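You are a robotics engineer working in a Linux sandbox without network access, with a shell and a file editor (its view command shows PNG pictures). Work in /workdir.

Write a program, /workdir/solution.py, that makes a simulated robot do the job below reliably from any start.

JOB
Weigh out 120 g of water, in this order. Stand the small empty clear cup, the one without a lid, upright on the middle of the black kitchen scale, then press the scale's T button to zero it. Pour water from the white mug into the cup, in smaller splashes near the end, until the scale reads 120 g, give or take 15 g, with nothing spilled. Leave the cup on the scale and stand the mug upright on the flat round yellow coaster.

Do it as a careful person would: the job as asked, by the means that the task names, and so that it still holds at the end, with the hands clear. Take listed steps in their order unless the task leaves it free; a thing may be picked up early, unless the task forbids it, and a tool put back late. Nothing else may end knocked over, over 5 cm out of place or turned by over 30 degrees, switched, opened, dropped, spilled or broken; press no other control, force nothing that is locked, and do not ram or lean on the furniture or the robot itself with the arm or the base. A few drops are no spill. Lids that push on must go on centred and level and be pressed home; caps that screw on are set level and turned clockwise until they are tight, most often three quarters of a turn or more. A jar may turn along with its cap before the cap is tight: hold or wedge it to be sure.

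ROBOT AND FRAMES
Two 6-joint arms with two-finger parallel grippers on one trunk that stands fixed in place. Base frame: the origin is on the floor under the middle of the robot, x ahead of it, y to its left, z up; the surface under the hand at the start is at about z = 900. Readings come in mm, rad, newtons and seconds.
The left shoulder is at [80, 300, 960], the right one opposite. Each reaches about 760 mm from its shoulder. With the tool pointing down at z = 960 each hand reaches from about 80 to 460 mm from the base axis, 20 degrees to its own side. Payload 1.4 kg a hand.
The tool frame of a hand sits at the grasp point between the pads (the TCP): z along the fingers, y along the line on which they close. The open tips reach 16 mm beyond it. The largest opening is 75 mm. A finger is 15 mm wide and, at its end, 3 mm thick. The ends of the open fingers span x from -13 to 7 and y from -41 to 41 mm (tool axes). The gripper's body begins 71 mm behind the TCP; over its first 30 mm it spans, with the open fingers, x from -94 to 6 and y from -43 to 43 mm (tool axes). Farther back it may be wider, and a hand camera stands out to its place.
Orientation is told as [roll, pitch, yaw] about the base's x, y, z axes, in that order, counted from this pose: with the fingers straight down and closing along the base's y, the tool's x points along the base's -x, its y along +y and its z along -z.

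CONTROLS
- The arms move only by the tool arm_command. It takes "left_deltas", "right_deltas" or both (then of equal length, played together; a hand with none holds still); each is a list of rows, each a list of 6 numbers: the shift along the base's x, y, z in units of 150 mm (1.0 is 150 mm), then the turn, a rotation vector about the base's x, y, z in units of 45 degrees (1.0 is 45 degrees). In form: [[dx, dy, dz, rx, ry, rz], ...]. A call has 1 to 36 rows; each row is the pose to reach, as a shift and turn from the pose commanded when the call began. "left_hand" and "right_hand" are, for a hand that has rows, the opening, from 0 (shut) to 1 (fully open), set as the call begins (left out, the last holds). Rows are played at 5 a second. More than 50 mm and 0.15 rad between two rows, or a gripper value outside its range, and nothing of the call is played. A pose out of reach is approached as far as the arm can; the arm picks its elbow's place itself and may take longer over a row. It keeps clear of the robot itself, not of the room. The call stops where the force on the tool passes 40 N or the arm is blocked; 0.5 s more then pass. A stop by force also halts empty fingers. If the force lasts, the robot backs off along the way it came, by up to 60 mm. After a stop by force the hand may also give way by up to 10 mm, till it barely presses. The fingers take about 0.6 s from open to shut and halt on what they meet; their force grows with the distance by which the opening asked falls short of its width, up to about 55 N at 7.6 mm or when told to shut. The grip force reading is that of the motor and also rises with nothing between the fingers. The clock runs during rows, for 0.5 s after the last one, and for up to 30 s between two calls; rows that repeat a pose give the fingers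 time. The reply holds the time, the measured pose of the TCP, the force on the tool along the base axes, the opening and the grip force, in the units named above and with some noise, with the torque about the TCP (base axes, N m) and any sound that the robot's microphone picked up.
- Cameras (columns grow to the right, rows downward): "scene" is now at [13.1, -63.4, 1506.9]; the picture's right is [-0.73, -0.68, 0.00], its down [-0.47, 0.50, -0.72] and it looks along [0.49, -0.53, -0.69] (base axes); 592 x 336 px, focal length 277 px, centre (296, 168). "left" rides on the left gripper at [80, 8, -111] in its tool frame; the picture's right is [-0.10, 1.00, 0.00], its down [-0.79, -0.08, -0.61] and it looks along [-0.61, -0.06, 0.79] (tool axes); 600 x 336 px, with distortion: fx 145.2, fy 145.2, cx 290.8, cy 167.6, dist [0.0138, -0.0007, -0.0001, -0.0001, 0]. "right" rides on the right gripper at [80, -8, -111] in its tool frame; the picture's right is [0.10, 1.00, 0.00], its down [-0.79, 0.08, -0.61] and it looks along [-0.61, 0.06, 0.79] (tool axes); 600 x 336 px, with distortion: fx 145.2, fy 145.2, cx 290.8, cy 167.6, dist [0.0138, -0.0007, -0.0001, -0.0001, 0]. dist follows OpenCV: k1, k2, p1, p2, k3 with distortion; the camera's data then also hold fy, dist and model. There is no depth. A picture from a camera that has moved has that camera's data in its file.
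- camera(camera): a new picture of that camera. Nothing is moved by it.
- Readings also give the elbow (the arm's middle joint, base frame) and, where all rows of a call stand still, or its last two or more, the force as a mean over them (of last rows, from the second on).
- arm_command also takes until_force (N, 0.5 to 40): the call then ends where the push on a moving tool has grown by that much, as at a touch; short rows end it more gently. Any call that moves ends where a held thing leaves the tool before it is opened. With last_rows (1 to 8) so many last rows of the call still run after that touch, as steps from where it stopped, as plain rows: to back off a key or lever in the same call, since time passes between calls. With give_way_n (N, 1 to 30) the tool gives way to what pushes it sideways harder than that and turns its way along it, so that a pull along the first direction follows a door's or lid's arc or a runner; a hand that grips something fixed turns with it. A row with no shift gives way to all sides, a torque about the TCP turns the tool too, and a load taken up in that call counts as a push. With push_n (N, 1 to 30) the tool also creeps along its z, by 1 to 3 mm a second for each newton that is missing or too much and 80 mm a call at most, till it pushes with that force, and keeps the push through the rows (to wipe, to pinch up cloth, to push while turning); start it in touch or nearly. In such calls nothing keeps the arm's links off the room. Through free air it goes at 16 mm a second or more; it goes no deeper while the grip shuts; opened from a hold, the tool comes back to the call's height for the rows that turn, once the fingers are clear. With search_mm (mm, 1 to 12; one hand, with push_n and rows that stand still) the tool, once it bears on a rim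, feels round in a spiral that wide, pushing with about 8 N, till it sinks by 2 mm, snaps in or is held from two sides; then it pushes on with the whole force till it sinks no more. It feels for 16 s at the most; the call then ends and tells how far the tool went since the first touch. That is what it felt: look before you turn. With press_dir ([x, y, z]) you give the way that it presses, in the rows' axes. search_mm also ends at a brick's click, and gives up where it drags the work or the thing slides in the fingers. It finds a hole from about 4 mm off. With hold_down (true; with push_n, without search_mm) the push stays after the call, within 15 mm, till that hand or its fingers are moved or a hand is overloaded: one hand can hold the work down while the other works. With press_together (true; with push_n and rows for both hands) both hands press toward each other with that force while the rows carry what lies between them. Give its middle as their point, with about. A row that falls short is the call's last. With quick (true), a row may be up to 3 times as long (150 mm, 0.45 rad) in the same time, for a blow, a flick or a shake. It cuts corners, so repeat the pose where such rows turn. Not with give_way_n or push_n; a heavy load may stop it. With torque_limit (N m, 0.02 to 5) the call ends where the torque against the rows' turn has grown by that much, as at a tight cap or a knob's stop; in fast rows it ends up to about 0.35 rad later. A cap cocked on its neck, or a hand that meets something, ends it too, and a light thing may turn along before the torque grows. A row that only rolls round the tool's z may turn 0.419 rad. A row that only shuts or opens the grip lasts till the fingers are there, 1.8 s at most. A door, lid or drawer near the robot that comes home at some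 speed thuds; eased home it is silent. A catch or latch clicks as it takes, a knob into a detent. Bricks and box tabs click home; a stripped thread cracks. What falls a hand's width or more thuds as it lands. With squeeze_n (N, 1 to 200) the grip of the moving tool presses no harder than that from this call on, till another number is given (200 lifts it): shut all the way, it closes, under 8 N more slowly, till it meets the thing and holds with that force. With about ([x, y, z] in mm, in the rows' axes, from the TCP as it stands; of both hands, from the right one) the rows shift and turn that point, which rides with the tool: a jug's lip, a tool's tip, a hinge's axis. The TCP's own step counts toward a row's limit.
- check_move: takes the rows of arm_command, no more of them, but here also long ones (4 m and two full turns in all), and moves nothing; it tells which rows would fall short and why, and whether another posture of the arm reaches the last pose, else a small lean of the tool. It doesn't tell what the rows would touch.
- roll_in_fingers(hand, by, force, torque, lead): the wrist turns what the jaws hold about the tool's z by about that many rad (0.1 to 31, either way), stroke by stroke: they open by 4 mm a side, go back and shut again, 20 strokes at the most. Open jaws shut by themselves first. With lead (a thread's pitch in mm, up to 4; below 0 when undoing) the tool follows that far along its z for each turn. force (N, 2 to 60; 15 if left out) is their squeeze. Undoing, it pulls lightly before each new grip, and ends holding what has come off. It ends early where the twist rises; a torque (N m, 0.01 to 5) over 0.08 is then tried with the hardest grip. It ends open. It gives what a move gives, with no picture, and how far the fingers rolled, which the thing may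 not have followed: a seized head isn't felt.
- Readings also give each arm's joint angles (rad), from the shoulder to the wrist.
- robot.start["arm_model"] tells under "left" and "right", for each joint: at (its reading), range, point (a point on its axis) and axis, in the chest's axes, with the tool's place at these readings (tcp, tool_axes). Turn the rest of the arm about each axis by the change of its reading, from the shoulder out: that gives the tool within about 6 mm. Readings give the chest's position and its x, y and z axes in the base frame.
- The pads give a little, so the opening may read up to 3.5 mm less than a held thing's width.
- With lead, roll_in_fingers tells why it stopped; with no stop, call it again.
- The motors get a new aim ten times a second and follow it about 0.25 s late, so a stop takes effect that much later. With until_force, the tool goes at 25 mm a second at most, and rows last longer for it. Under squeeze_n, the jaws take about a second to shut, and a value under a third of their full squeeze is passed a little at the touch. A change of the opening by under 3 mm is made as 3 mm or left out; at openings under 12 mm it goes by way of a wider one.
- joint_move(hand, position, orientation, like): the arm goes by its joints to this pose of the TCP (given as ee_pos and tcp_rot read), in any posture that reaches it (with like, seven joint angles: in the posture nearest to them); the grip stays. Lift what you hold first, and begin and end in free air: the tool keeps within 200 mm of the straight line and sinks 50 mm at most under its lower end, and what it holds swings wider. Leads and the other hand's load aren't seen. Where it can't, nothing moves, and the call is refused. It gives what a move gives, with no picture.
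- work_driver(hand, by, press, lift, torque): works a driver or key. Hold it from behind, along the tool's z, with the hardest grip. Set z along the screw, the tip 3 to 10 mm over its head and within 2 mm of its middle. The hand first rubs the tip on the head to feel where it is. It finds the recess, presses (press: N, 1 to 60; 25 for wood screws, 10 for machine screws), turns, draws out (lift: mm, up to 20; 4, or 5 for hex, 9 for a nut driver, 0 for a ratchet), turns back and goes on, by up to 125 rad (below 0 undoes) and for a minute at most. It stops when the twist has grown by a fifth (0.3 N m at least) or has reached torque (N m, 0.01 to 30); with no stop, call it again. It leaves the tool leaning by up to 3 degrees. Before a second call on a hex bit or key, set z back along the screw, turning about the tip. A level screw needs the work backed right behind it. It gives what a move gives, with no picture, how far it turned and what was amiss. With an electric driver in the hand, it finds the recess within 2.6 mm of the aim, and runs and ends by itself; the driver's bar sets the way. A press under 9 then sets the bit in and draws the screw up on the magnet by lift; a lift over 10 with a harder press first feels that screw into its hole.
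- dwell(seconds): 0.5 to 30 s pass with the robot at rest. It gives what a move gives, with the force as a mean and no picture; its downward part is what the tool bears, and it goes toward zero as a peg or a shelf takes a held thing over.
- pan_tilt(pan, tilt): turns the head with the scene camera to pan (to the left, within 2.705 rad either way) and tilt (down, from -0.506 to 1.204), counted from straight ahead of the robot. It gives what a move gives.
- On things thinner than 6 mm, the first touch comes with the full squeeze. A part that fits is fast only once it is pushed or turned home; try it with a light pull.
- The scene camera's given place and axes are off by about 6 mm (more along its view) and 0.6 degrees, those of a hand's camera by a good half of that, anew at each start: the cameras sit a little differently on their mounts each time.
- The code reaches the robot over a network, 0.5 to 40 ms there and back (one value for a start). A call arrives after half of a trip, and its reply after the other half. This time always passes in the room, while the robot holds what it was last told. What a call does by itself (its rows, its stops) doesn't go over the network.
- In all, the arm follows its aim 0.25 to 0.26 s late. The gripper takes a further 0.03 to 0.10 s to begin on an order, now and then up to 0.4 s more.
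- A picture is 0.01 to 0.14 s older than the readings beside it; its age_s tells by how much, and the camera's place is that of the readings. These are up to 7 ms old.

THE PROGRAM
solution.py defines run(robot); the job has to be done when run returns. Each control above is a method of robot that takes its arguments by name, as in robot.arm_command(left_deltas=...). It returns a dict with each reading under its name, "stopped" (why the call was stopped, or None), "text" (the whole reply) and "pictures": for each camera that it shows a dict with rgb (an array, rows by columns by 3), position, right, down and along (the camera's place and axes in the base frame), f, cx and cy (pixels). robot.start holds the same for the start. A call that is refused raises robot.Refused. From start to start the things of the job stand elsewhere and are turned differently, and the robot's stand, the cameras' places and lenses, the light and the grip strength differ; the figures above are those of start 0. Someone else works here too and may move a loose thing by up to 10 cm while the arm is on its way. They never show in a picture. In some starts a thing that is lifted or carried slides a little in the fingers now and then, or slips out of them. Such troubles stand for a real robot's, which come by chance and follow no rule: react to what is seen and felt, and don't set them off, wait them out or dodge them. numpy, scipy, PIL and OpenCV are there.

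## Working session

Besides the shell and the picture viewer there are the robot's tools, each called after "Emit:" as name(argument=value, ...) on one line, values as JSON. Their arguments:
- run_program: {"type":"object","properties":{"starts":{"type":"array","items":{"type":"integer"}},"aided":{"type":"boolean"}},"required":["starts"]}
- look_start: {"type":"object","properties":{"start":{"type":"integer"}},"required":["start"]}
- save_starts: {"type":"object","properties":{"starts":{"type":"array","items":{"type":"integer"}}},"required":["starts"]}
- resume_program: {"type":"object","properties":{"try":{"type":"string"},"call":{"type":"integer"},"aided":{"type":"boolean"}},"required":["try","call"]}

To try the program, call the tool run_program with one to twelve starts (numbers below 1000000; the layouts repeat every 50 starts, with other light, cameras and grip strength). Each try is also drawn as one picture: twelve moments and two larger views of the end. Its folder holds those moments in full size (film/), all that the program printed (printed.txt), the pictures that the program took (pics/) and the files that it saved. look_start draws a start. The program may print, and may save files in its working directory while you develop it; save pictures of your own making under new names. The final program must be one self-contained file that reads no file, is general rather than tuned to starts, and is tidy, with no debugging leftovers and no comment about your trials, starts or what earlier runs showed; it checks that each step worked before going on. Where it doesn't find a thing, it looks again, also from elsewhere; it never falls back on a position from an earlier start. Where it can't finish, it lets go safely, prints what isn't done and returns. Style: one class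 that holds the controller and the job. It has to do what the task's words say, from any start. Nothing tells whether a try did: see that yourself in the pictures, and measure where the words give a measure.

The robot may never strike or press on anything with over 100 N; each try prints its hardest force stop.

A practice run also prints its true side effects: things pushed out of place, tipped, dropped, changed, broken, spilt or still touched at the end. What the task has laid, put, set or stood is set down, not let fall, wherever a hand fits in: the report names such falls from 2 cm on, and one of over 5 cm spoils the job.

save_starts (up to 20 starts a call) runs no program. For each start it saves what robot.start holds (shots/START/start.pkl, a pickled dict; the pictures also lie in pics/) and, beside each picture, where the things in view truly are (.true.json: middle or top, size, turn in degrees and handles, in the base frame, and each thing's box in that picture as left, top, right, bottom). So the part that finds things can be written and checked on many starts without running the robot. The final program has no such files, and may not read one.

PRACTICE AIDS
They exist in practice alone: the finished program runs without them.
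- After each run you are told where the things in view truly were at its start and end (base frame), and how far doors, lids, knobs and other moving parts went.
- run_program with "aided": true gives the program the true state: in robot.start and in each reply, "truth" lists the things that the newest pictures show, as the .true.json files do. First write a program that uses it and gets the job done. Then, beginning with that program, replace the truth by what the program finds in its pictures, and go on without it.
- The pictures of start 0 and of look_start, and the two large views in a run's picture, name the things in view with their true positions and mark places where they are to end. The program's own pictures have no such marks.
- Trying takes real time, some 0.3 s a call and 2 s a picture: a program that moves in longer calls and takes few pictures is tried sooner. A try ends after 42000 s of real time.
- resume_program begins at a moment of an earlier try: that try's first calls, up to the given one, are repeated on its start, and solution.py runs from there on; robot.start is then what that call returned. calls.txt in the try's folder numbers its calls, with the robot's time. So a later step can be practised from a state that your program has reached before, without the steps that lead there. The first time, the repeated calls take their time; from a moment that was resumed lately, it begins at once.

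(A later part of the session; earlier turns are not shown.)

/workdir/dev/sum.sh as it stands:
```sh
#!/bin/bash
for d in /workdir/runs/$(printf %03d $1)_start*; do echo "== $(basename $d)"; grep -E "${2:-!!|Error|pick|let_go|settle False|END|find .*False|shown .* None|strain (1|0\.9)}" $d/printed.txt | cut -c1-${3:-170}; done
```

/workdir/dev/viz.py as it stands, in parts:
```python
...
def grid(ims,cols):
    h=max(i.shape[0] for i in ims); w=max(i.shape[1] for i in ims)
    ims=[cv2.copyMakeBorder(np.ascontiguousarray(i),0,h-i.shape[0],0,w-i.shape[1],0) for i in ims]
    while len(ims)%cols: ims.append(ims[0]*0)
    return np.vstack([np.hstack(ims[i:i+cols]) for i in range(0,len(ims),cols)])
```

Emit:
run_program(starts=[0,5,42,1,3,39,40,45], aided=true)

```text
start 0: the program ran to its end; ended at 31 s after 20 calls; force stops 0; side effects: none; picture: runs/014_start0/film.png
truly, at the start (base frame, mm): rinsing cup middle [610.0, -288.0, 943.0], turned -47.0 degrees; kitchen scale pan top [486.0, -359.0, 918.0], turned -135.0 degrees; kitchen scale tare button middle [374.0, -325.0, 919.0], slid to -0.0 (shut 0.0, open 2.0); plastic mug middle [228.0, -580.0, 955.0], turned 116.0 degrees; round coaster middle [420.0, -556.0, 902.0], turned 34.0 degrees; kitchen scale middle [474.0, -346.0, 909.0], turned -135.0 degrees; dryer heat dial middle [404.0, -729.0, 944.0], turned to -45.0 degrees (shut -45.0, open 45.0); dryer start button middle [368.0, -781.0, 968.0], slid to -0.0 (shut 0.0, open 2.0); dryer power switch middle [372.0, -772.0, 928.0], slid to 0.0 (shut 0.0, open 9.0); cracked print middle [546.0, -599.0, 914.0], turned -155.0 degrees; sorting tray middle [217.0, -825.0, 917.0], turned -135.0 degrees; toy sailboat middle [602.0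, -652.0, 923.0], turned -125.0 degrees; filament dryer middle [533.0, -816.0, 952.0], turned -135.0 degrees
truly, at the end (base frame, mm): kitchen scale tare button middle [374.0, -325.0, 919.0], slid to -0.0 (shut 0.0, open 2.0)
truly, parts that move: kitchen scale tare button slides from 0 (shut) to 2 (open) mm: -0 at the start, -0 to -0 on the way, -0 at the end; dryer heat dial turns from -45 (shut) to 45 (open) degrees: -45 at the start, -45 to -45 on the way, -45 at the end; dryer start button slides from 0 (shut) to 2 (open) mm: -0 at the start, -0 to -0 on the way, -0 at the end; dryer power switch slides from 0 (shut) to 9 (open) mm: 0 at the start, 0 to 0 on the way, 0 at the end

start 5: the program ran to its end; ended at 334 s after 236 calls; force stops 0; side effects: none; picture: runs/014_start5/film.png
truly, at the start (base frame, mm): rinsing cup middle [596.0, 258.0, 943.0], turned 20.0 degrees; kitchen scale pan top [598.0, 90.0, 918.0], turned -90.0 degrees; kitchen scale tare button middle [494.0, 35.0, 919.0], slid to -0.0 (shut 0.0, open 2.0); plastic mug middle [621.0, -213.0, 955.0], turned 2.0 degrees; round coaster middle [614.0, -81.0, 902.0], turned -69.0 degrees; kitchen scale middle [580.0, 90.0, 909.0], turned -90.0 degrees; gear bearing middle [710.0, -300.0, 907.0], turned -90.0 degrees; sorting tray middle [737.0, -430.0, 917.0], turned -90.0 degrees; sponge middle [750.0, 390.0, 916.0]; chick figurine middle [722.0, 480.0, 920.0], turned -60.0 degrees; sanding block middle [770.0, 280.0, 915.0], turned -2.0 degrees; plastic scraper middle [775.0, 212.0, 906.0], turned -90.0 degrees; fox figurine middle [717.0, 529.0, 925.0], turned -100.0 degrees; dryer power switch middle [809.0, -283.0, 928.0], slid to 0.0 (shut 0.0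, open 9.0); dryer heat dial middle [801.0, -230.0, 944.0], turned to -45.0 degrees (shut -45.0, open 45.0); dryer start button middle [812.0, -292.0, 968.0], slid to -0.0 (shut 0.0, open 2.0)
truly, at the end (base frame, mm): rinsing cup middle [606.0, 82.0, 961.0], turned 7.0 degrees; kitchen scale pan top [598.0, 90.0, 918.0], turned -90.0 degrees; kitchen scale tare button middle [494.0, 35.0, 919.0], slid to -0.0 (shut 0.0, open 2.0); plastic mug middle [621.0, -213.0, 955.0], turned 2.0 degrees; round coaster middle [614.0, -81.0, 902.0], turned -69.0 degrees
truly, parts that move: kitchen scale tare button slides from 0 (shut) to 2 (open) mm: -0 at the start, -0 to 2 on the way, -0 at the end; dryer power switch slides from 0 (shut) to 9 (open) mm: 0 at the start, 0 to 0 on the way, 0 at the end; dryer heat dial turns from -45 (shut) to 45 (open) degrees: -45 at the start, -45 to -45 on the way, -45 at the end; dryer start button slides from 0 (shut) to 2 (open) mm: -0 at the start, -0 to -0 on the way, -0 at the end; dryer lid turns from 0 (shut) to 100 (open) degrees: -0 at the start, -0 to -0 on the way, -0 at the end

start 42: the program ran to its end; ended at 254 s after 157 calls; force stops 0; side effects: none; picture: runs/014_start42/film.png
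truly, at the start (base frame, mm): rinsing cup middle [629.0, 184.0, 943.0], turned 126.0 degrees; kitchen scale pan top [748.0, -10.0, 918.0], turned -90.0 degrees; kitchen scale tare button middle [644.0, -65.0, 919.0], slid to -0.0 (shut 0.0, open 2.0); plastic mug middle [662.0, -161.0, 955.0], turned -170.0 degrees; round coaster middle [823.0, -255.0, 902.0], turned -60.0 degrees; kitchen scale middle [730.0, -10.0, 909.0], turned -90.0 degrees
truly, at the end (base frame, mm): rinsing cup middle [729.0, -10.0, 961.0], turned 116.0 degrees; kitchen scale pan top [747.0, -11.0, 918.0], turned -90.0 degrees; kitchen scale tare button middle [642.0, -66.0, 919.0], slid to -0.0 (shut 0.0, open 2.0); plastic mug middle [662.0, -161.0, 955.0], turned -170.0 degrees; round coaster middle [823.0, -255.0, 902.0], turned -60.0 degrees
truly, parts that move: kitchen scale tare button slides from 0 (shut) to 2 (open) mm: -0 at the start, -0 to 2 on the way, -0 at the end; dryer heat dial turns from -45 (shut) to 45 (open) degrees: -45 at the start, -45 to -45 on the way, -45 at the end; green sun gear turns from 0 (shut) to 360 (open) degrees: 0 at the start, 0 to 0 on the way, 0 at the end; green gear turns from 0 (shut) to 360 (open) degrees: -0 at the start, -0 to -0 on the way, -0 at the end; green gear turns from 0 (shut) to 360 (open) degrees: -0 at the start, -0 to -0 on the way, -0 at the end; green gear turns from 0 (shut) to 360 (open) degrees: -0 at the start, -0 to -0 on the way, -0 at the end; green gear turns from 0 (shut) to 360 (open) degrees: -0 at the start, -0 to -0 on the way, -0 at the end; green gear turns from 0 (shut) to 360 (open) degrees: -0 at the start, -0 to -0 on the way, -0 at the end

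start 1: the program ran to its end; ended at 230 s after 168 calls; force stops 0; side effects: none; picture: runs/014_start1/film.png
truly, at the start (base frame, mm): rinsing cup middle [589.0, 331.0, 943.0], turned -111.0 degrees; kitchen scale pan top [548.0, 90.0, 918.0], turned -90.0 degrees; kitchen scale tare button middle [444.0, 35.0, 919.0], slid to -0.0 (shut 0.0, open 2.0); plastic mug middle [446.0, -132.0, 955.0], turned 41.0 degrees; round coaster middle [638.0, -146.0, 902.0], turned -133.0 degrees; kitchen scale middle [530.0, 90.0, 909.0], turned -90.0 degrees; gear bearing middle [660.0, -300.0, 907.0], turned -90.0 degrees; sorting tray middle [687.0, -430.0, 917.0], turned -90.0 degrees; sponge middle [700.0, 390.0, 916.0]; chick figurine middle [672.0, 480.0, 920.0], turned -60.0 degrees; sanding block middle [720.0, 280.0, 915.0], turned -2.0 degrees; fox figurine middle [667.0, 529.0, 925.0], turned -100.0 degrees; plastic scraper middle [725.0, 212.0, 906.0], turned -90.0 degrees
truly, at the end (base frame, mm): rinsing cup middle [551.0, 97.0, 961.0], turned -132.0 degrees; kitchen scale pan top [549.0, 99.0, 918.0], turned -85.0 degrees; kitchen scale tare button middle [450.0, 35.0, 919.0], slid to -0.0 (shut 0.0, open 2.0); plastic mug middle [623.0, -154.0, 959.0], turned -164.0 degrees; round coaster middle [638.0, -146.0, 902.0], turned -133.0 degrees
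truly, parts that move: kitchen scale tare button slides from 0 (shut) to 2 (open) mm: -0 at the start, -0 to 2 on the way, -0 at the end; dryer heat dial turns from -45 (shut) to 45 (open) degrees: -45 at the start, -45 to -45 on the way, -45 at the end; green gear turns from 0 (shut) to 360 (open) degrees: -0 at the start, -0 to -0 on the way, -0 at the end; green gear turns from 0 (shut) to 360 (open) degrees: -0 at the start, -0 to -0 on the way, -0 at the end; green gear turns from 0 (shut) to 360 (open) degrees: -0 at the start, -0 to -0 on the way, -0 at the end; green gear turns from 0 (shut) to 360 (open) degrees: -0 at the start, -0 to -0 on the way, -0 at the end; green sun gear turns from 0 (shut) to 360 (open) degrees: 0 at the start, 0 to 0 on the way, 0 at the end; green gear turns from 0 (shut) to 360 (open) degrees: -0 at the start, -0 to -0 on the way, -0 at the end

start 3: the program ran to its end; ended at 371 s after 290 calls; force stops 0; side effects: something was spilt; picture: runs/014_start3/film.png
truly, at the start (base frame, mm): rinsing cup middle [545.0, 312.0, 943.0], turned 146.0 degrees; kitchen scale pan top [598.0, 140.0, 918.0], turned -90.0 degrees; kitchen scale tare button middle [494.0, 85.0, 919.0], slid to -0.0 (shut 0.0, open 2.0); plastic mug middle [497.0, -68.0, 955.0], turned 143.0 degrees; round coaster middle [662.0, -107.0, 902.0], turned -28.0 degrees; gear bearing middle [710.0, -250.0, 907.0], turned -90.0 degrees; sorting tray middle [737.0, -380.0, 917.0], turned -90.0 degrees; dryer power switch middle [809.0, -233.0, 928.0], slid to 0.0 (shut 0.0, open 9.0); dryer heat dial middle [801.0, -180.0, 944.0], turned to -45.0 degrees (shut -45.0, open 45.0); fox figurine middle [717.0, 579.0, 925.0], turned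 -100.0 degrees; chick figurine middle [722.0, 530.0, 920.0], turned -60.0 degrees; penguin figurine middle [719.0, 639.0, 927.0], turned -70.0 degrees
truly, at the end (base frame, mm): rinsing cup middle [592.0, 150.0, 961.0], turned 127.0 degrees; kitchen scale pan top [598.0, 140.0, 918.0], turned -90.0 degrees; kitchen scale tare button middle [494.0, 85.0, 919.0], slid to -0.0 (shut 0.0, open 2.0); plastic mug middle [645.0, -113.0, 959.0], turned -161.0 degrees; round coaster middle [662.0, -107.0, 902.0], turned -28.0 degrees
truly, parts that move: kitchen scale tare button slides from 0 (shut) to 2 (open) mm: -0 at the start, -0 to 2 on the way, -0 at the end; dryer power switch slides from 0 (shut) to 9 (open) mm: 0 at the start, 0 to 0 on the way, 0 at the end; dryer heat dial turns from -45 (shut) to 45 (open) degrees: -45 at the start, -45 to -45 on the way, -45 at the end; green gear turns from 0 (shut) to 360 (open) degrees: -0 at the start, -0 to -0 on the way, -0 at the end; green gear turns from 0 (shut) to 360 (open) degrees: -0 at the start, -0 to -0 on the way, -0 at the end; green gear turns from 0 (shut) to 360 (open) degrees: -0 at the start, -0 to -0 on the way, -0 at the end; green sun gear turns from 0 (shut) to 360 (open) degrees: 0 at the start, 0 to 0 on the way, 0 at the end; green gear turns from 0 (shut) to 360 (open) degrees: -0 at the start, -0 to -0 on the way, -0 at the end

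start 39: the program ran to its end; ended at 235 s after 173 calls; force stops 0; side effects: none; picture: runs/014_start39/film.png
truly, at the start (base frame, mm): rinsing cup middle [492.0, 278.0, 943.0], turned -101.0 degrees; kitchen scale pan top [598.0, 40.0, 918.0], turned -90.0 degrees; kitchen scale tare button middle [494.0, -15.0, 919.0], slid to -0.0 (shut 0.0, open 2.0); plastic mug middle [534.0, -272.0, 955.0], turned 3.0 degrees; round coaster middle [551.0, -129.0, 902.0], turned 4.0 degrees; kitchen scale middle [580.0, 40.0, 909.0], turned -90.0 degrees; gear bearing middle [710.0, -350.0, 907.0], turned -90.0 degrees; chick figurine middle [722.0, 430.0, 920.0], turned -60.0 degrees; sponge middle [750.0, 340.0, 916.0]
truly, at the end (base frame, mm): rinsing cup middle [601.0, 38.0, 961.0], turned -124.0 degrees; kitchen scale pan top [598.0, 42.0, 918.0], turned -89.0 degrees; kitchen scale tare button middle [495.0, -15.0, 919.0], slid to -0.0 (shut 0.0, open 2.0); plastic mug middle [527.0, -133.0, 959.0], turned -175.0 degrees; round coaster middle [548.0, -129.0, 902.0], turned 2.0 degrees
truly, parts that move: kitchen scale tare button slides from 0 (shut) to 2 (open) mm: -0 at the start, -0 to 2 on the way, -0 at the end; dryer heat dial turns from -45 (shut) to 45 (open) degrees: -45 at the start, -45 to -45 on the way, -45 at the end; dryer power switch slides from 0 (shut) to 9 (open) mm: 0 at the start, 0 to 0 on the way, 0 at the end; green gear turns from 0 (shut) to 360 (open) degrees: -0 at the start, -0 to -0 on the way, -0 at the end; green gear turns from 0 (shut) to 360 (open) degrees: -0 at the start, -0 to -0 on the way, -0 at the end; green sun gear turns from 0 (shut) to 360 (open) degrees: 0 at the start, 0 to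 0 on the way, 0 at the end; green gear turns from 0 (shut) to 360 (open) degrees: -0 at the start, -0 to -0 on the way, -0 at the end; green gear turns from 0 (shut) to 360 (open) degrees: -0 at the start, -0 to -0 on the way, -0 at the end

start 40: the program ran to its end; ended at 365 s after 280 calls; force stops 0; side effects: none; picture: runs/014_start40/film.png
truly, at the start (base frame, mm): rinsing cup middle [595.0, 242.0, 943.0], turned 96.0 degrees; kitchen scale pan top [648.0, 90.0, 918.0], turned -90.0 degrees; kitchen scale tare button middle [544.0, 35.0, 919.0], slid to -0.0 (shut 0.0, open 2.0); plastic mug middle [584.0, -87.0, 955.0], turned -113.0 degrees; round coaster middle [777.0, -185.0, 902.0], turned -101.0 degrees; kitchen scale middle [630.0, 90.0, 909.0], turned -90.0 degrees; gear bearing middle [760.0, -300.0, 907.0], turned -90.0 degrees; sorting tray middle [787.0, -430.0, 917.0], turned -90.0 degrees; sponge middle [800.0, 390.0, 916.0]; chick figurine middle [772.0, 480.0, 920.0], turned -60.0 degrees; sanding block middle [820.0, 280.0, 915.0], turned -2.0 degrees; fox figurine middle [767.0, 529.0, 925.0], turned -100.0 degrees; plastic scraper middle [825.0, 212.0, 906.0], turned -90.0 degrees
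truly, at the end (base frame, mm): rinsing cup middle [639.0, 96.0, 961.0], turned 85.0 degrees; kitchen scale pan top [648.0, 90.0, 918.0], turned -90.0 degrees; kitchen scale tare button middle [544.0, 35.0, 919.0], slid to -0.0 (shut 0.0, open 2.0); plastic mug middle [762.0, -190.0, 959.0], turned -171.0 degrees; round coaster middle [777.0, -185.0, 902.0], turned -101.0 degrees
truly, parts that move: kitchen scale tare button slides from 0 (shut) to 2 (open) mm: -0 at the start, -0 to 2 on the way, -0 at the end; dryer heat dial turns from -45 (shut) to 45 (open) degrees: -45 at the start, -45 to -45 on the way, -45 at the end; dryer lid turns from 0 (shut) to 100 (open) degrees: -0 at the start, -0 to -0 on the way, -0 at the end; dryer power switch slides from 0 (shut) to 9 (open) mm: 0 at the start, 0 to 0 on the way, 0 at the end; dryer start button slides from 0 (shut) to 2 (open) mm: -0 at the start, -0 to -0 on the way, -0 at the end; green sun gear turns from 0 (shut) to 360 (open) degrees: 0 at the start, 0 to 0 on the way, 0 at the end; green gear turns from 0 (shut) to 360 (open) degrees: -0 at the start, -0 to -0 on the way, -0 at the end; green gear turns from 0 (shut) to 360 (open) degrees: -0 at the start, -0 to -0 on the way, -0 at the end

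start 45: the program ran to its end; ended at 219 s after 157 calls; force stops 0; side effects: something was spilt; picture: runs/014_start45/film.png
truly, at the start (base frame, mm): rinsing cup middle [517.0, 246.0, 943.0], turned -171.0 degrees; kitchen scale pan top [548.0, -10.0, 918.0], turned -90.0 degrees; kitchen scale tare button middle [444.0, -65.0, 919.0], slid to -0.0 (shut 0.0, open 2.0); plastic mug middle [469.0, -302.0, 955.0], turned 19.0 degrees; round coaster middle [673.0, -247.0, 902.0], turned -159.0 degrees; kitchen scale middle [530.0, -10.0, 909.0], turned -90.0 degrees; gear bearing middle [660.0, -400.0, 907.0], turned -90.0 degrees; chick figurine middle [672.0, 380.0, 920.0], turned -60.0 degrees; fox figurine middle [667.0, 429.0, 925.0], turned -100.0 degrees; sponge middle [700.0, 290.0, 916.0]; penguin figurine middle [669.0, 489.0, 927.0], turned -70.0 degrees; sanding block middle [720.0, 180.0, 915.0], turned -2.0 degrees; gnome figurine middle [672.0, 545.0, 937.0], turned -105.0 degrees; sorting tray middle [687.0, -530.0, 917.0], turned -90.0 degrees
truly, at the end (base frame, mm): rinsing cup middle [547.0, -10.0, 961.0], turned 164.0 degrees; kitchen scale pan top [548.0, -10.0, 918.0], turned -90.0 degrees; kitchen scale tare button middle [444.0, -65.0, 919.0], slid to -0.0 (shut 0.0, open 2.0); plastic mug middle [658.0, -249.0, 959.0], turned -175.0 degrees; round coaster middle [673.0, -247.0, 902.0], turned -159.0 degrees
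truly, parts that move: kitchen scale tare button slides from 0 (shut) to 2 (open) mm: -0 at the start, -0 to 2 on the way, -0 at the end; dryer heat dial turns from -45 (shut) to 45 (open) degrees: -45 at the start, -45 to -45 on the way, -45 at the end; green gear turns from 0 (shut) to 360 (open) degrees: -0 at the start, -0 to -0 on the way, -0 at the end; green sun gear turns from 0 (shut) to 360 (open) degrees: 0 at the start, 0 to 0 on the way, 0 at the end; dryer start button slides from 0 (shut) to 2 (open) mm: -0 at the start, -0 to -0 on the way, -0 at the end; dryer power switch slides from 0 (shut) to 9 (open) mm: 0 at the start, 0 to 0 on the way, 0 at the end; dryer lid turns from 0 (shut) to 100 (open) degrees: -0 at the start, -0 to -0 on the way, -0 at the end; green gear turns from 0 (shut) to 360 (open) degrees: -0 at the start, -0 to -0 on the way, -0 at the end
```

```bash
cd /workdir; dev/sum.sh 14 '!!|Error|pick .*False|settle False|END|strain (1|0\.9)|turn_mug' 130 | awk '{k=$3 $4 $5; if(k==p){n++; if(n>1) next} else n=0; p=k; print}' | head -90
```

```text
== 014_start0
!!EXC Traceback (most recent call last):
    try: w.run(); w.log('END')
    raise RuntimeError("cannot find the " + ", ".join(sorted(missing)))
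RuntimeError: cannot find the mug
== 014_start1
 65  88.9  travel right [ 364. -141. 1076.] az -41 pitch 52 strain 1.13
 88 124.2 turn_mug ['right'] -> None 
168 230.0 END
== 014_start3
 86 116.8 turn_mug ['right'] -> None 
290 370.6 END
== 014_start39
 76 102.5  travel right [ 462. -305. 1076.] az 67 pitch 51 strain 1.11
 96 136.2 turn_mug ['right'] -> None 
173 234.6 END
== 014_start40
280 365.4 END
== 014_start42
 28  40.3  travel left [ 727.   -2. 1007.] az -20 pitch 74 strain 1.02
 56  84.0 !!short right [-27.3 -11.6 -55.9] [-4.   9.9  0. ]
 57  85.5 !!short right [25.   9.8 71.8] [  4.1 -10.6  -0.1]
 77 117.1 !!short right [-46.2 -19.3 -90.2] [-6.3 15.3 -0.2]
 78 118.7 !!short right [32.5 12.8 80.6] [  4.8 -12.4  -0.1]
 95 147.1 !!short right [-49.3 -20.3 -88.8] [-6.7 16.   0. ]
 96 148.6 !!short right [42.9 16.5 90.9] [  5.7 -15.1  -0.1]
112 175.6 !!short right [-49.3 -19.8 -91.5] [-6.5 15.9 -0.1]
113 177.2 !!short right [36.3 13.5 80.9] [  5. -13.  -0.]
129 206.7 !!short right [ -89.   -37.1 -137.5] [-11.1  26.6   0.4]
130 208.3 !!short right [32.5 12.7 83.8] [  4.5 -11.6   0.2]
134 217.3 !!short right [54.  23.3 60.3] [-14.6  -8.1  -0.3]
150 242.6 !!short right [-127.8  -50.5 -181.8] [-14.5  36.1  -0.1]
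151 244.3 !!short right [33.1 13.1 85.6] [  4.2 -10.6   0.1]
155 253.4 !!short right [74.7 29.  72.2] [-19.2 -10.5  -0.1]
!!EXC Traceback (most recent call last):
    try: w.run(); w.log('END')
    raise RuntimeError("the scale does not show 0 g")
RuntimeError: the scale does not show 0 g
== 014_start45
 72  97.8  travel right [ 400. -272. 1076.] az -64 pitch 51 strain 1.14
 91 127.6 turn_mug ['right'] -> None 
157 218.7 END
== 014_start5
 68  92.8  travel right [ 500. -115. 1068.] az -44 pitch 60 strain 1.23
 90 123.3 pick ['mug', 'right', 50, 10.5, 200] -> False gap 49.6 cup[0 1 0] mug[-31  10   0] yaw+129
100 139.7   settle False right 5 [ 4.3 17.1  7.8] [-0.4 -0.1 -1.1]
101 140.6 pick ['mug', 'right', 50, 10.5, 200] -> False gap 49.6 cup[0 1 0] mug[-32  10   0] yaw+129
104 145.9  travel right [ 506. -111. 1068.] az -47 pitch 60 strain 1.97
110 155.9   settle False right 5 [-1.   8.7  7.1] [ 0.   0.5 -1.1]
111 156.9 pick ['mug', 'right', 50, 10.5, 200] -> False gap 49.6 cup[1 1 0] mug[-32  10   0] yaw+130
115 163.8  travel right [ 505. -112. 1068.] az -46 pitch 60 strain 1.93
133 187.8 pick ['mug', 'right', 50, 10.5, 200] -> False gap 50.3 cup[1 1 0] mug[-32  10   0] yaw+131
136 193.1  travel right [ 504. -113. 1068.] az -46 pitch 60 strain 1.90
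155 219.2 pick ['mug', 'right', 50, 10.5, 200] -> False gap 49.6 cup[ 1  1 -1] mug[-33  10   0] yaw+131
158 224.6  travel right [ 504. -113. 1068.] az -46 pitch 60 strain 1.73
183 257.1 pick ['mug', 'right', 50, 10.5, 200] -> False gap 49.6 cup[ 1  1 -1] mug[-33  10   0] yaw+132
186 262.4  travel right [ 503. -113. 1068.] az -45 pitch 60 strain 1.64
207 290.5 pick ['mug', 'right', 50, 10.5, 200] -> False gap 50.3 cup[ 1  0 -1] mug[-33  10   0] yaw+132
210 295.9  travel right [ 503. -113. 1068.] az -46 pitch 60 strain 1.68
235 328.5 pick ['mug', 'right', 50, 10.5, 200] -> False gap 50.0 cup[ 1  0 -1] mug[-33  10   0] yaw+131
!!EXC Traceback (most recent call last):
    try: w.run(); w.log('END')
    raise RuntimeError("cannot get hold of the mug")
RuntimeError: cannot get hold of the mug
```

```bash
cd /workdir && grep shown runs/014_start42/printed.txt | head -8; for s in 45; do grep -v '^$' runs/014_start$s/printed.txt | cut -c1-215 | sed -n '/tare/,$p' | grep -v 'travel.*pitch \(29\|30\) '; done; echo; grep -v '^$' runs/014_start3/printed.txt | cut -c1-215 | sed -n '/turn_mug/,$p' | grep -v 'travel.*pitch \(29\|30\) \|shown' | head -30
```

```text
 59  88.6   shown right None
 60  88.6   shown scene None
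 63  94.6   shown scene None
 80 121.7   shown right None
 81 121.7   shown scene None
 84 127.8   shown scene None
 98 151.7   shown right None
 99 151.7   shown scene None
 69  97.8 tare [] -> None 
 70  97.8 survey ['scale', 'coaster', 'mug', 'cup'] -> None  sc+100/0 co+100/0 mu+75/0 cu+79/0 cup[2 0 0] mug[ 4 -5  0] yaw+3
 72  97.8  travel right [ 400. -272. 1076.] az -64 pitch 51 strain 1.14
 76 102.4   look S sc+100/0 co+100/0 mu+100/0 cu+86/0 |R f50[ 1.2 -0.  -0.3] co+96/0 mu+84/0   E  cup[2 0 0] mug[ 4 -4  0] yaw+3
 79 104.3   look S sc+100/0 co+100/0 mu+100/0 cu+77/0 |R f47[ 1.  -0.1  0.1] co+90/1 mu+75/0   E  cup[2 0 0] mug[ 3 -4  0] yaw+3
 82 110.3 pick ['mug', 'right', 30, 5.2, 40] -> True gap 6.5 cup[2 0 0] mug[  6 -17   0] tilt 0.0/0 yaw-12
 86 110.3   look R co+94/0 mu+71/0 |S sc+100/0 co+100/0 cu+88/0 |L f46[ 0.3  0.4 -0.1]   E  cup[2 0 0] mug[ 3 -4 -1] tilt 1.6/0 yaw-1
 88 123.1 let_go mug ([432.0, -299.0, 956.0], 1, [900.0, 1012.0]) [-4.4, 2.2, -4.7]
 91 127.6 turn_mug ['right'] -> None 
 93 133.3 survey ['scale', 'coaster', 'mug', 'cup'] -> None  sc+100/0 co+100/0 mu+66/0 cu+81/0 cup[ 2  0 -1] mug[ 2 -5  0] yaw+0
 94 133.3  travel right [ 317. -247. 1068.] az -21 pitch 59 strain 0.00
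 98 137.8   look S sc+100/0 co+100/0 mu+84/0 cu+83/0 |R f59[ 1.1 -0.2  0.5] sc+81/0 co+94/0 mu+79/0 cu+58/0   E  cup[ 2  0 -1] mug[ 1 -5  0] yaw+0
101 140.2   look S sc+100/0 co+100/0 mu+59/0 cu+88/0 |R f63[ 1.1 -0.2  0.4] sc-50/0 co+55/0 mu+73/1 cu-28/0   E  cup[ 2  0 -1] mug[ 1 -5  0] yaw+0
105 147.1 pick ['mug', 'right', 50, 10.5, 200] -> True gap 10.3 cup[ 2  0 -1] mug[ 1 -5  0] tilt 0.0/0 yaw+0
106 147.1  travel left [ 448.  104. 1024.] az 5 pitch 28 strain 0.00
109 153.9   look L sc+100/0 co+84/0 cu+62/0   E  cup[ 2  0 -1] mug[ 1 -5  0] tilt 0.1/0 yaw+0
110 153.9   shown left 0
112 155.3   shown left 0
112 155.3 read_weight ['left'] -> 0 
119 160.1   look R sc+51/0 co+97/0 mu+72/0 cu+44/0 |S sc+100/0 co+100/0 mu+71/0 cu+88/0 |L sc+100/0 co+90/0 cu+64/0   E  cup[ 2  1 -1] mug[ 2 -3  0] tilt 3.5/5 yaw+1
119 160.1  travel right [ 548. -136. 1000.] az 31 pitch 62 strain 0.00
126 169.0   look R sc-48/1 co+90/0 mu+62/0 cu+58/0 |S sc+100/0 mu+61/1 cu+77/0 |L sc+81/0 co+81/0 mu+80/0 cu+62/0   E  cup[ 1  0 -1] mug[1 0 1] tilt 1.6/3 yaw+0
132 175.5   look R sc+86/0 mu+55/0 cu+52/2 |S sc+100/0 co+58/0 mu?32/0 cu+80/0 |L sc+85/0 co+91/0 mu+55/3 cu+49/0   E  cup[ 1  0 -1] mug[-1  0  2] tilt 41.8/41
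133 177.2 plan_splash [78.0] -> [47.9 50.9 57.9 58.4 58.9 59.4 59.9 60.4 60.9 61.4 61.9 62.4 62.9 63.4 63.8 64.3 64.8 65.3 65.8 58.8 55.7] in_mug 256
135 178.7   shown left 0
137 180.1   shown left 0
137 180.1 read_weight ['left'] -> 0 
139 186.8   shown left 0
141 188.1   shown left 0
141 188.1 read_weight ['left'] -> 0 
141 188.1  travel right [ 615. -249.  983.] az 5 pitch 63 strain 0.00
147 197.5   look R sc-32/1 co+100/0 mu+77/0 cu+66/0 |S sc+100/0 co+95/0 mu+92/1 cu+83/0 |L sc+98/0 co+91/0 mu+66/3 cu+47/0   E  cup[ 1 -1 -1] mug[ 5 -1  1] tilt 1.5/4 yaw+0
150 201.7 let_go mug ([658.0, -250.0, 961.0], 2, [903.0, 1019.0]) [0.9, 0.4, -0.9]
153 207.0 set_down ['mug', 'coaster', 50] -> True 
157 218.7 survey ['mug'] -> None  sc+100/0 co+100/0 mu+76/0 cu+79/0 cup[ 1  0 -1] mug[ 5 -3  0] yaw+0
157 218.7 END
cpu 14 {'left': array([ 1.2,  1.6, -1.1,  2.9, -1.6,  1.1]), 'right': array([ 0.7,  1.5, -0.4, -1.6,  0.1,  0.9])}

 86 116.8 turn_mug ['right'] -> None 
 88 122.2 survey ['scale', 'coaster', 'mug', 'cup'] -> None  sc+100/0 co+100/0 mu+92/3 cu+84/0 cup[1 0 0] mug[-1  0  0] yaw-2
 89 122.2  travel right [ 382. -174. 1068.] az 36 pitch 59 strain 0.00
 93 128.5   look S sc+100/0 co+100/0 mu+89/0 cu+83/0 |R f59[-1.  -1.3 -1.9] sc+67/0 co+59/0 mu+61/0 cu-36/0   E  cup[1 0 0] mug[-1  0  0] yaw-1
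 96 130.8   look S sc+100/0 co+100/0 mu+91/0 cu+84/0 |R f57[-0.9 -1.3 -2. ] sc+64/0 co+57/0 mu+72/1 cu?8/0   E  cup[1 0 0] mug[-2  0  0] yaw-1
101 136.6   settle True right 5 [ 0.8 -0.2  2.1] [ 0.1 -0.4 -0.1]
104 142.2 pick ['mug', 'right', 50, 10.5, 200] -> True gap 10.3 cup[1 0 0] mug[-2 -1  0] tilt 0.0/0 yaw-1
105 142.2  travel left [ 453.  211. 1015.] az 16 pitch 39 strain 0.00
107 146.7   look L sc+100/0 co+54/0 cu+54/0   E  cup[1 0 0] mug[-2 -1  0] tilt 0.1/0 yaw-1
110 148.1 read_weight ['left'] -> 0 
118 154.1   look R sc+75/0 co+60/0 mu+81/0 cu-35/0 |S sc+100/0 co+100/0 mu+100/0 cu+83/0 |L sc+100/0 co+54/0 cu+47/0   E  cup[1 0 0] mug[-3 -2  1] tilt 0.5/2 yaw-1
118 154.1  travel right [ 621.    6. 1000.] az 37 pitch 60 strain 0.26
124 160.5   look R sc+60/1 co+100/0 mu+70/0 cu+62/0 |S sc+100/0 mu+100/0 cu+81/0 |L sc+93/0 co+54/0 mu+77/0 cu+52/0   E  cup[1 0 0] mug[-2 -1  2] tilt 0.8/2 yaw+0
131 167.9   look R sc+77/0 mu+79/0 cu-13/0 |S sc+100/0 mu+84/0 cu-32/0 |L sc+92/0 co+58/0 mu+60/0 cu-35/0   E  cup[ 5 -4  0] mug[-4 -1  2] tilt 41.4/41
135 173.8 read_weight ['left'] -> 0 
135 173.8  travel right [ 446. -129.  981.] az 36 pitch 60 strain 0.00
142 181.6   look R sc+68/0 co+56/0 mu+70/0 cu-30/0 |S sc+100/0 co+100/0 mu+100/0 cu+52/0 |L sc+100/0 co+58/0 cu+52/0   E  cup[ 4 -3 -1] mug[-4 -1  2] tilt 0.4/2 yaw+0
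148 189.1 let_go mug ([493.0, -95.0, 956.0], 1, [900.0, 1012.0]) [-0.9, 1.2, -2.2]
151 194.4 set_down ['mug'] -> True 
154 203.7 survey ['scale', 'coaster', 'mug', 'cup'] -> None  sc+100/0 co+100/0 mu+86/0 cu+71/0 cup[ 4 -2 -1] mug[-2 -1  0] yaw-1
155 203.7 survey ['scale', 'coaster', 'mug', 'cup'] -> None  sc+100/0 co+100/0 mu+88/0 cu+75/0 cup[ 4 -2 -1] mug[-1 -1  0] yaw-1
156 203.7  travel right [ 387. -174. 1068.] az 36 pitch 59 strain 0.00
161 211.6   look S sc+100/0 co+100/0 mu+86/0 cu+75/0 |R f64[-0.9 -1.6 -1.1] sc+70/0 co+55/0 mu+70/0 cu-39/0   E  cup[ 3 -1 -1] mug[-2  0  0] yaw-1
165 215.0   look S sc+100/0 co+100/0 mu+85/0 cu+73/0 |R f64[-0.9 -1.6 -1.2] sc+61/0 co+55/0 mu+85/1 cu-23/0   E  cup[ 3 -1 -1] mug[-2  0  0] yaw-1
172 225.2 pick ['mug', 'right', 50, 10.5, 200] -> True gap 10.3 cup[ 3 -1 -1] mug[-2  0  0] tilt 0.0/0 yaw+0
173 225.2  travel left [ 458.  294. 1110.] az 16 pitch 49 strain 0.00
175 229.3   look L sc+100/0 co+55/0 cu+52/0   E  cup[ 2 -1 -1] mug[-2  0  0] tilt 0.0/0 yaw+0
178 230.7 read_weight ['left'] -> 0 
186 236.8   look R sc+69/0 co+57/0 mu+81/0 cu-37/0 |S sc+100/0 mu+98/0 cu+71/0 |L sc+100/0 co+57/0 cu+58/0   E  cup[ 2 -1 -1] mug[-3  0  2] tilt 1.6/3 yaw+0
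186 236.8  travel right [616.   8. 999.] az 39 pitch 61 strain 0.12
```

```bash
cd /workdir && ls runs/014_start42/pics | grep png | tr '\n' ' ' | cut -c1-700; ls runs/014_start5/o06*;  ./py - <<'E'
import cv2,numpy as np,glob
from viz import grid
R='runs/014_start'
a=cv2.resize(cv2.imread(R+'0/o010_scene.jpg')[130:400,560:1040],None,fx=1.5,fy=1.5)
f=sorted(glob.glob(R+'5/o06*scene*'))[-1]; b=cv2.resize(cv2.imread(f)[200:335,600:840],None,fx=3,fy=3,interpolation=cv2.INTER_CUBIC)
fs=sorted(glob.glob(R+'42/pics/*right.png')); print(fs[4:8])
cv2.imwrite('/tmp/m.png',grid([a,b]+[cv2.resize(cv2.imread(f)[::-1,::-1][130:265,150:390],None,fx=3,fy=3,interpolation=cv2.INTER_CUBIC) for f in (fs[5],fs[8])],2))
E
```

```text
000_left.png 000_right.png 000_scene.png 004_left.png 008_right.png 010_scene.png 013_scene.png 014_scene.png 018_scene.png 019_left.png 022_scene.png 023_left.png 030_left.png 031_left.png 032_scene.png 033_right.png 037_left.png 038_left.png 039_scene.png 040_right.png 054_scene.png 058_scene.png 059_right.png 062_scene.png 063_right.png 070_right.png 071_scene.png 074_scene.png 075_scene.png 079_scene.png 080_right.png 083_scene.png 084_right.png 095_right.png 096_scene.png 098_scene.png 099_scene.png 103_scene.png 104_right.png 106_scene.png 107_right.png 115_right.png 116_scene.png 118_scene.png 119_scene.png 122_scene.png 123_right.png 126_scene.png 127_right.png 133_right.png 134_scen
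runs/014_start5/o066_scene.jpg
['runs/014_start42/pics/059_right.png', 'runs/014_start42/pics/063_right.png', 'runs/014_start42/pics/070_right.png', 'runs/014_start42/pics/080_right.png']
```

View /tmp/m.png

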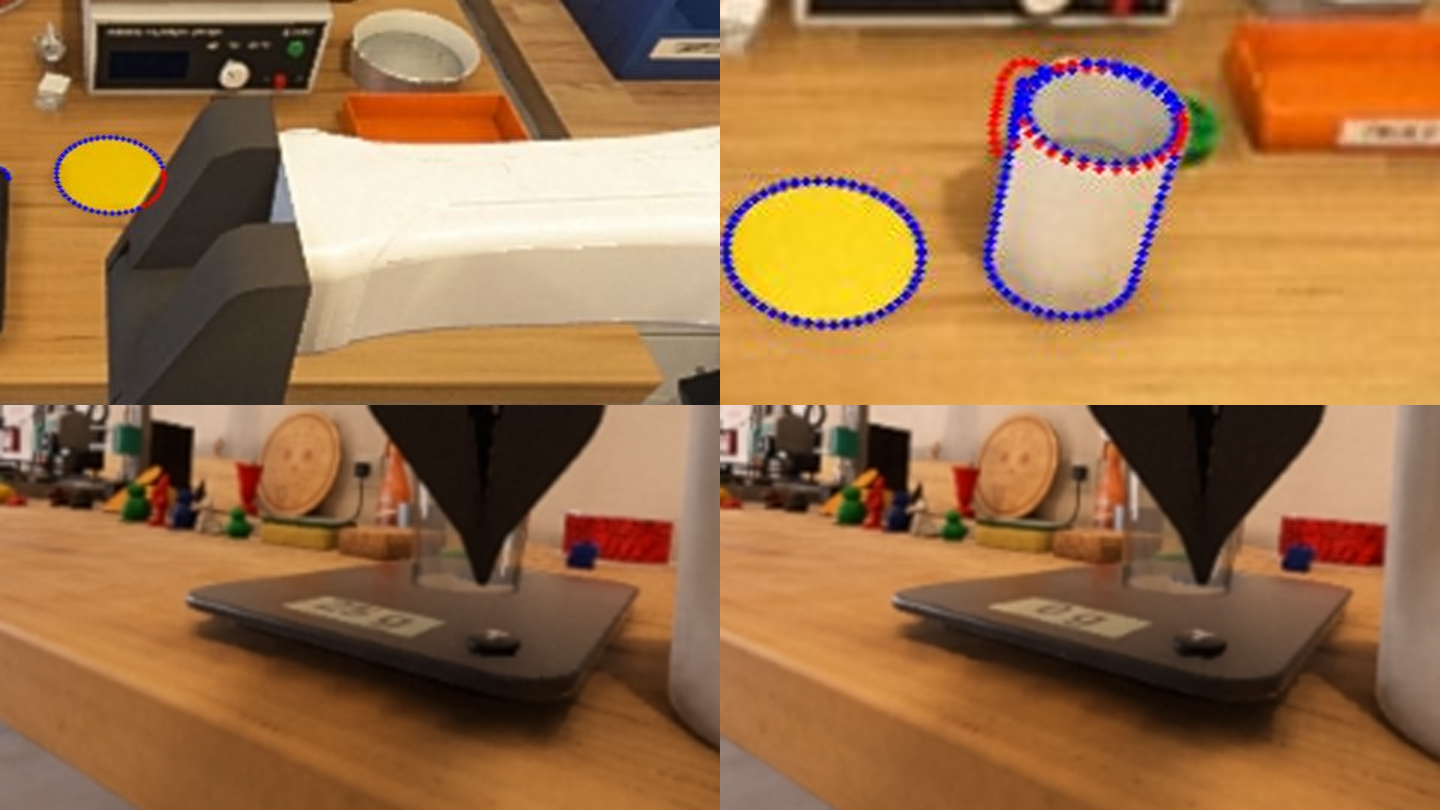

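View /workdir/runs/014_start45/film.png

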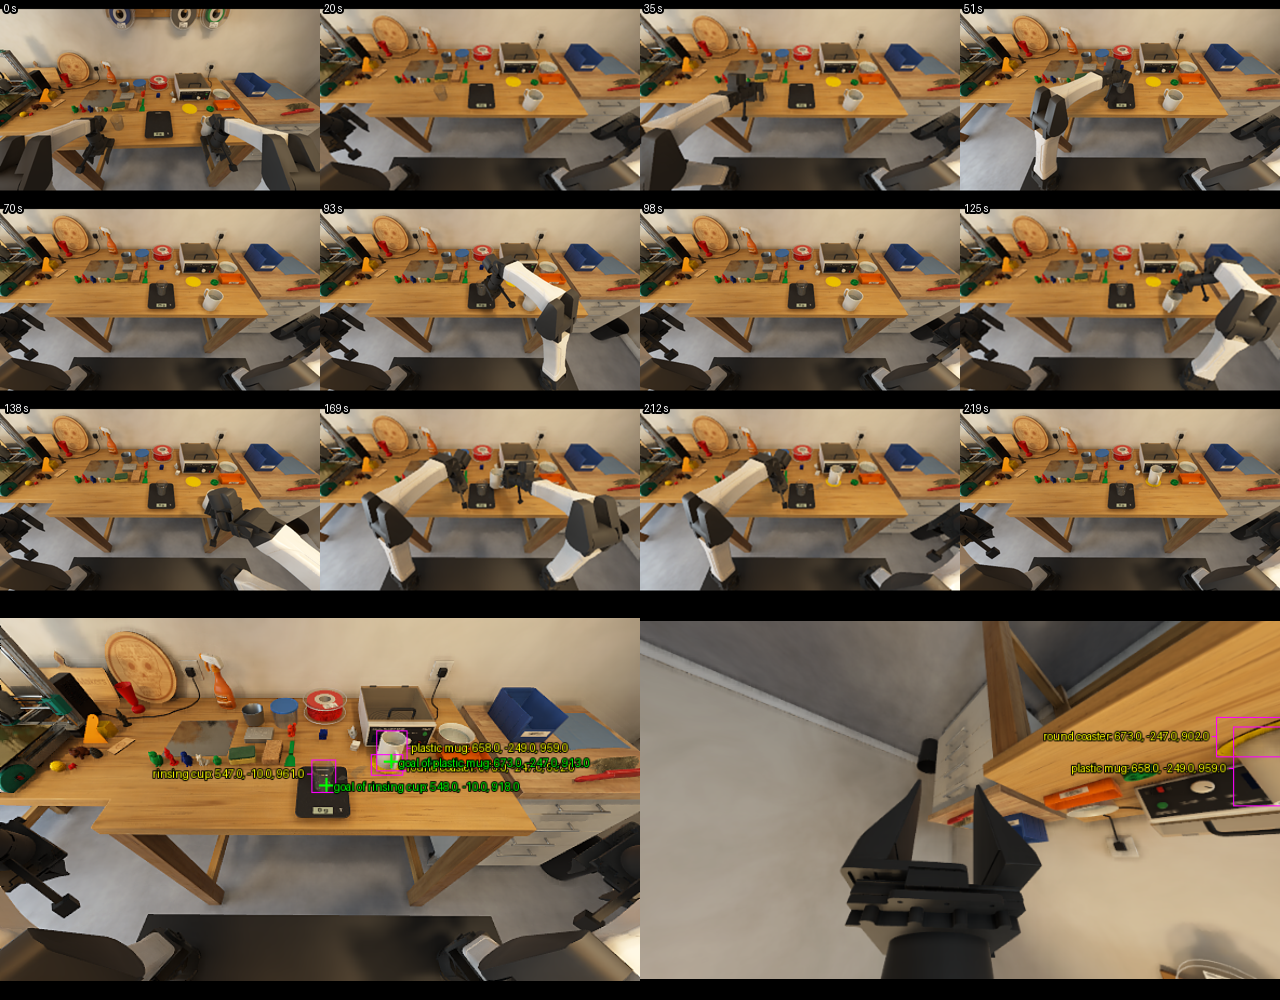

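```bash
cd /workdir && ./py - <<'E'
import cv2,numpy as np,glob,os
from viz import grid
ims=[]
for s in (45,3):
    fs=sorted(glob.glob(f'runs/014_start{s}/pics/*scene.png')); print([os.path.basename(f)[:3] for f in fs])
    ref=cv2.imread(fs[2]).astype(float)
    for f in ([fs[-9],fs[-4],fs[-2],fs[-1]] if s==45 else [fs[-22],fs[-14],fs[-2],fs[-1]]):
        im=cv2.imread(f).astype(float); d=np.uint8(np.clip(128+3*(im*ref[100:200,100:220].mean()/im[100:200,100:220].mean()-ref),0,255))
        d=cv2.resize(d[85:195,220:410],None,fx=3.3,fy=3.3,interpolation=cv2.INTER_CUBIC); cv2.putText(d,f'{s} '+os.path.basename(f)[:3],(3,16),0,.6,(255,0,255),2); ims.append(d)
cv2.imwrite('/tmp/m.png',cv2.resize(grid(ims,2),None,fx=.8,fy=.8))
E
ls -l --time-style=full-iso runs/014_start45/pics/*.png | awk '{print substr($7,1,8),$9}' | sed 's/runs.*pics.//' | tr '\n' ' ' | cut -c1-600
```

```text
['000', '010', '013', '014', '018', '022', '038', '045', '060', '064', '068', '081', '084', '085', '086', '089', '092', '100', '111', '112', '115', '118', '137', '145', '151', '168', '180']
['000', '010', '013', '014', '018', '022', '036', '043', '053', '056', '059', '072', '075', '076', '077', '081', '085', '096', '105', '106', '109', '112', '136', '142', '149', '161', '176', '177', '178', '182', '186', '208', '214', '221', '233', '245', '246', '247', '251', '254', '277', '283', '290', '306', '318']
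00:00:00 000_left.png 00:00:00 000_right.png 00:00:00 000_scene.png 00:00:00 004_left.png 00:00:00 008_right.png 00:00:00 010_scene.png 00:00:00 013_scene.png 00:00:00 014_scene.png 00:00:00 018_scene.png 00:00:00 019_left.png 00:00:00 022_scene.png 00:00:00 023_left.png 00:00:00 036_left.png 00:00:00 037_left.png 00:00:00 038_scene.png 00:00:00 039_right.png 00:00:00 043_left.png 00:00:00 044_left.png 00:00:00 045_scene.png 00:00:00 046_right.png 00:00:00 060_scene.png 00:00:00 064_scene.png 00:00:00 065_right.png 00:00:00 068_scene.png 00:00:00 069_right.png 00:00:00 080_right.png 00:00:00 0
```

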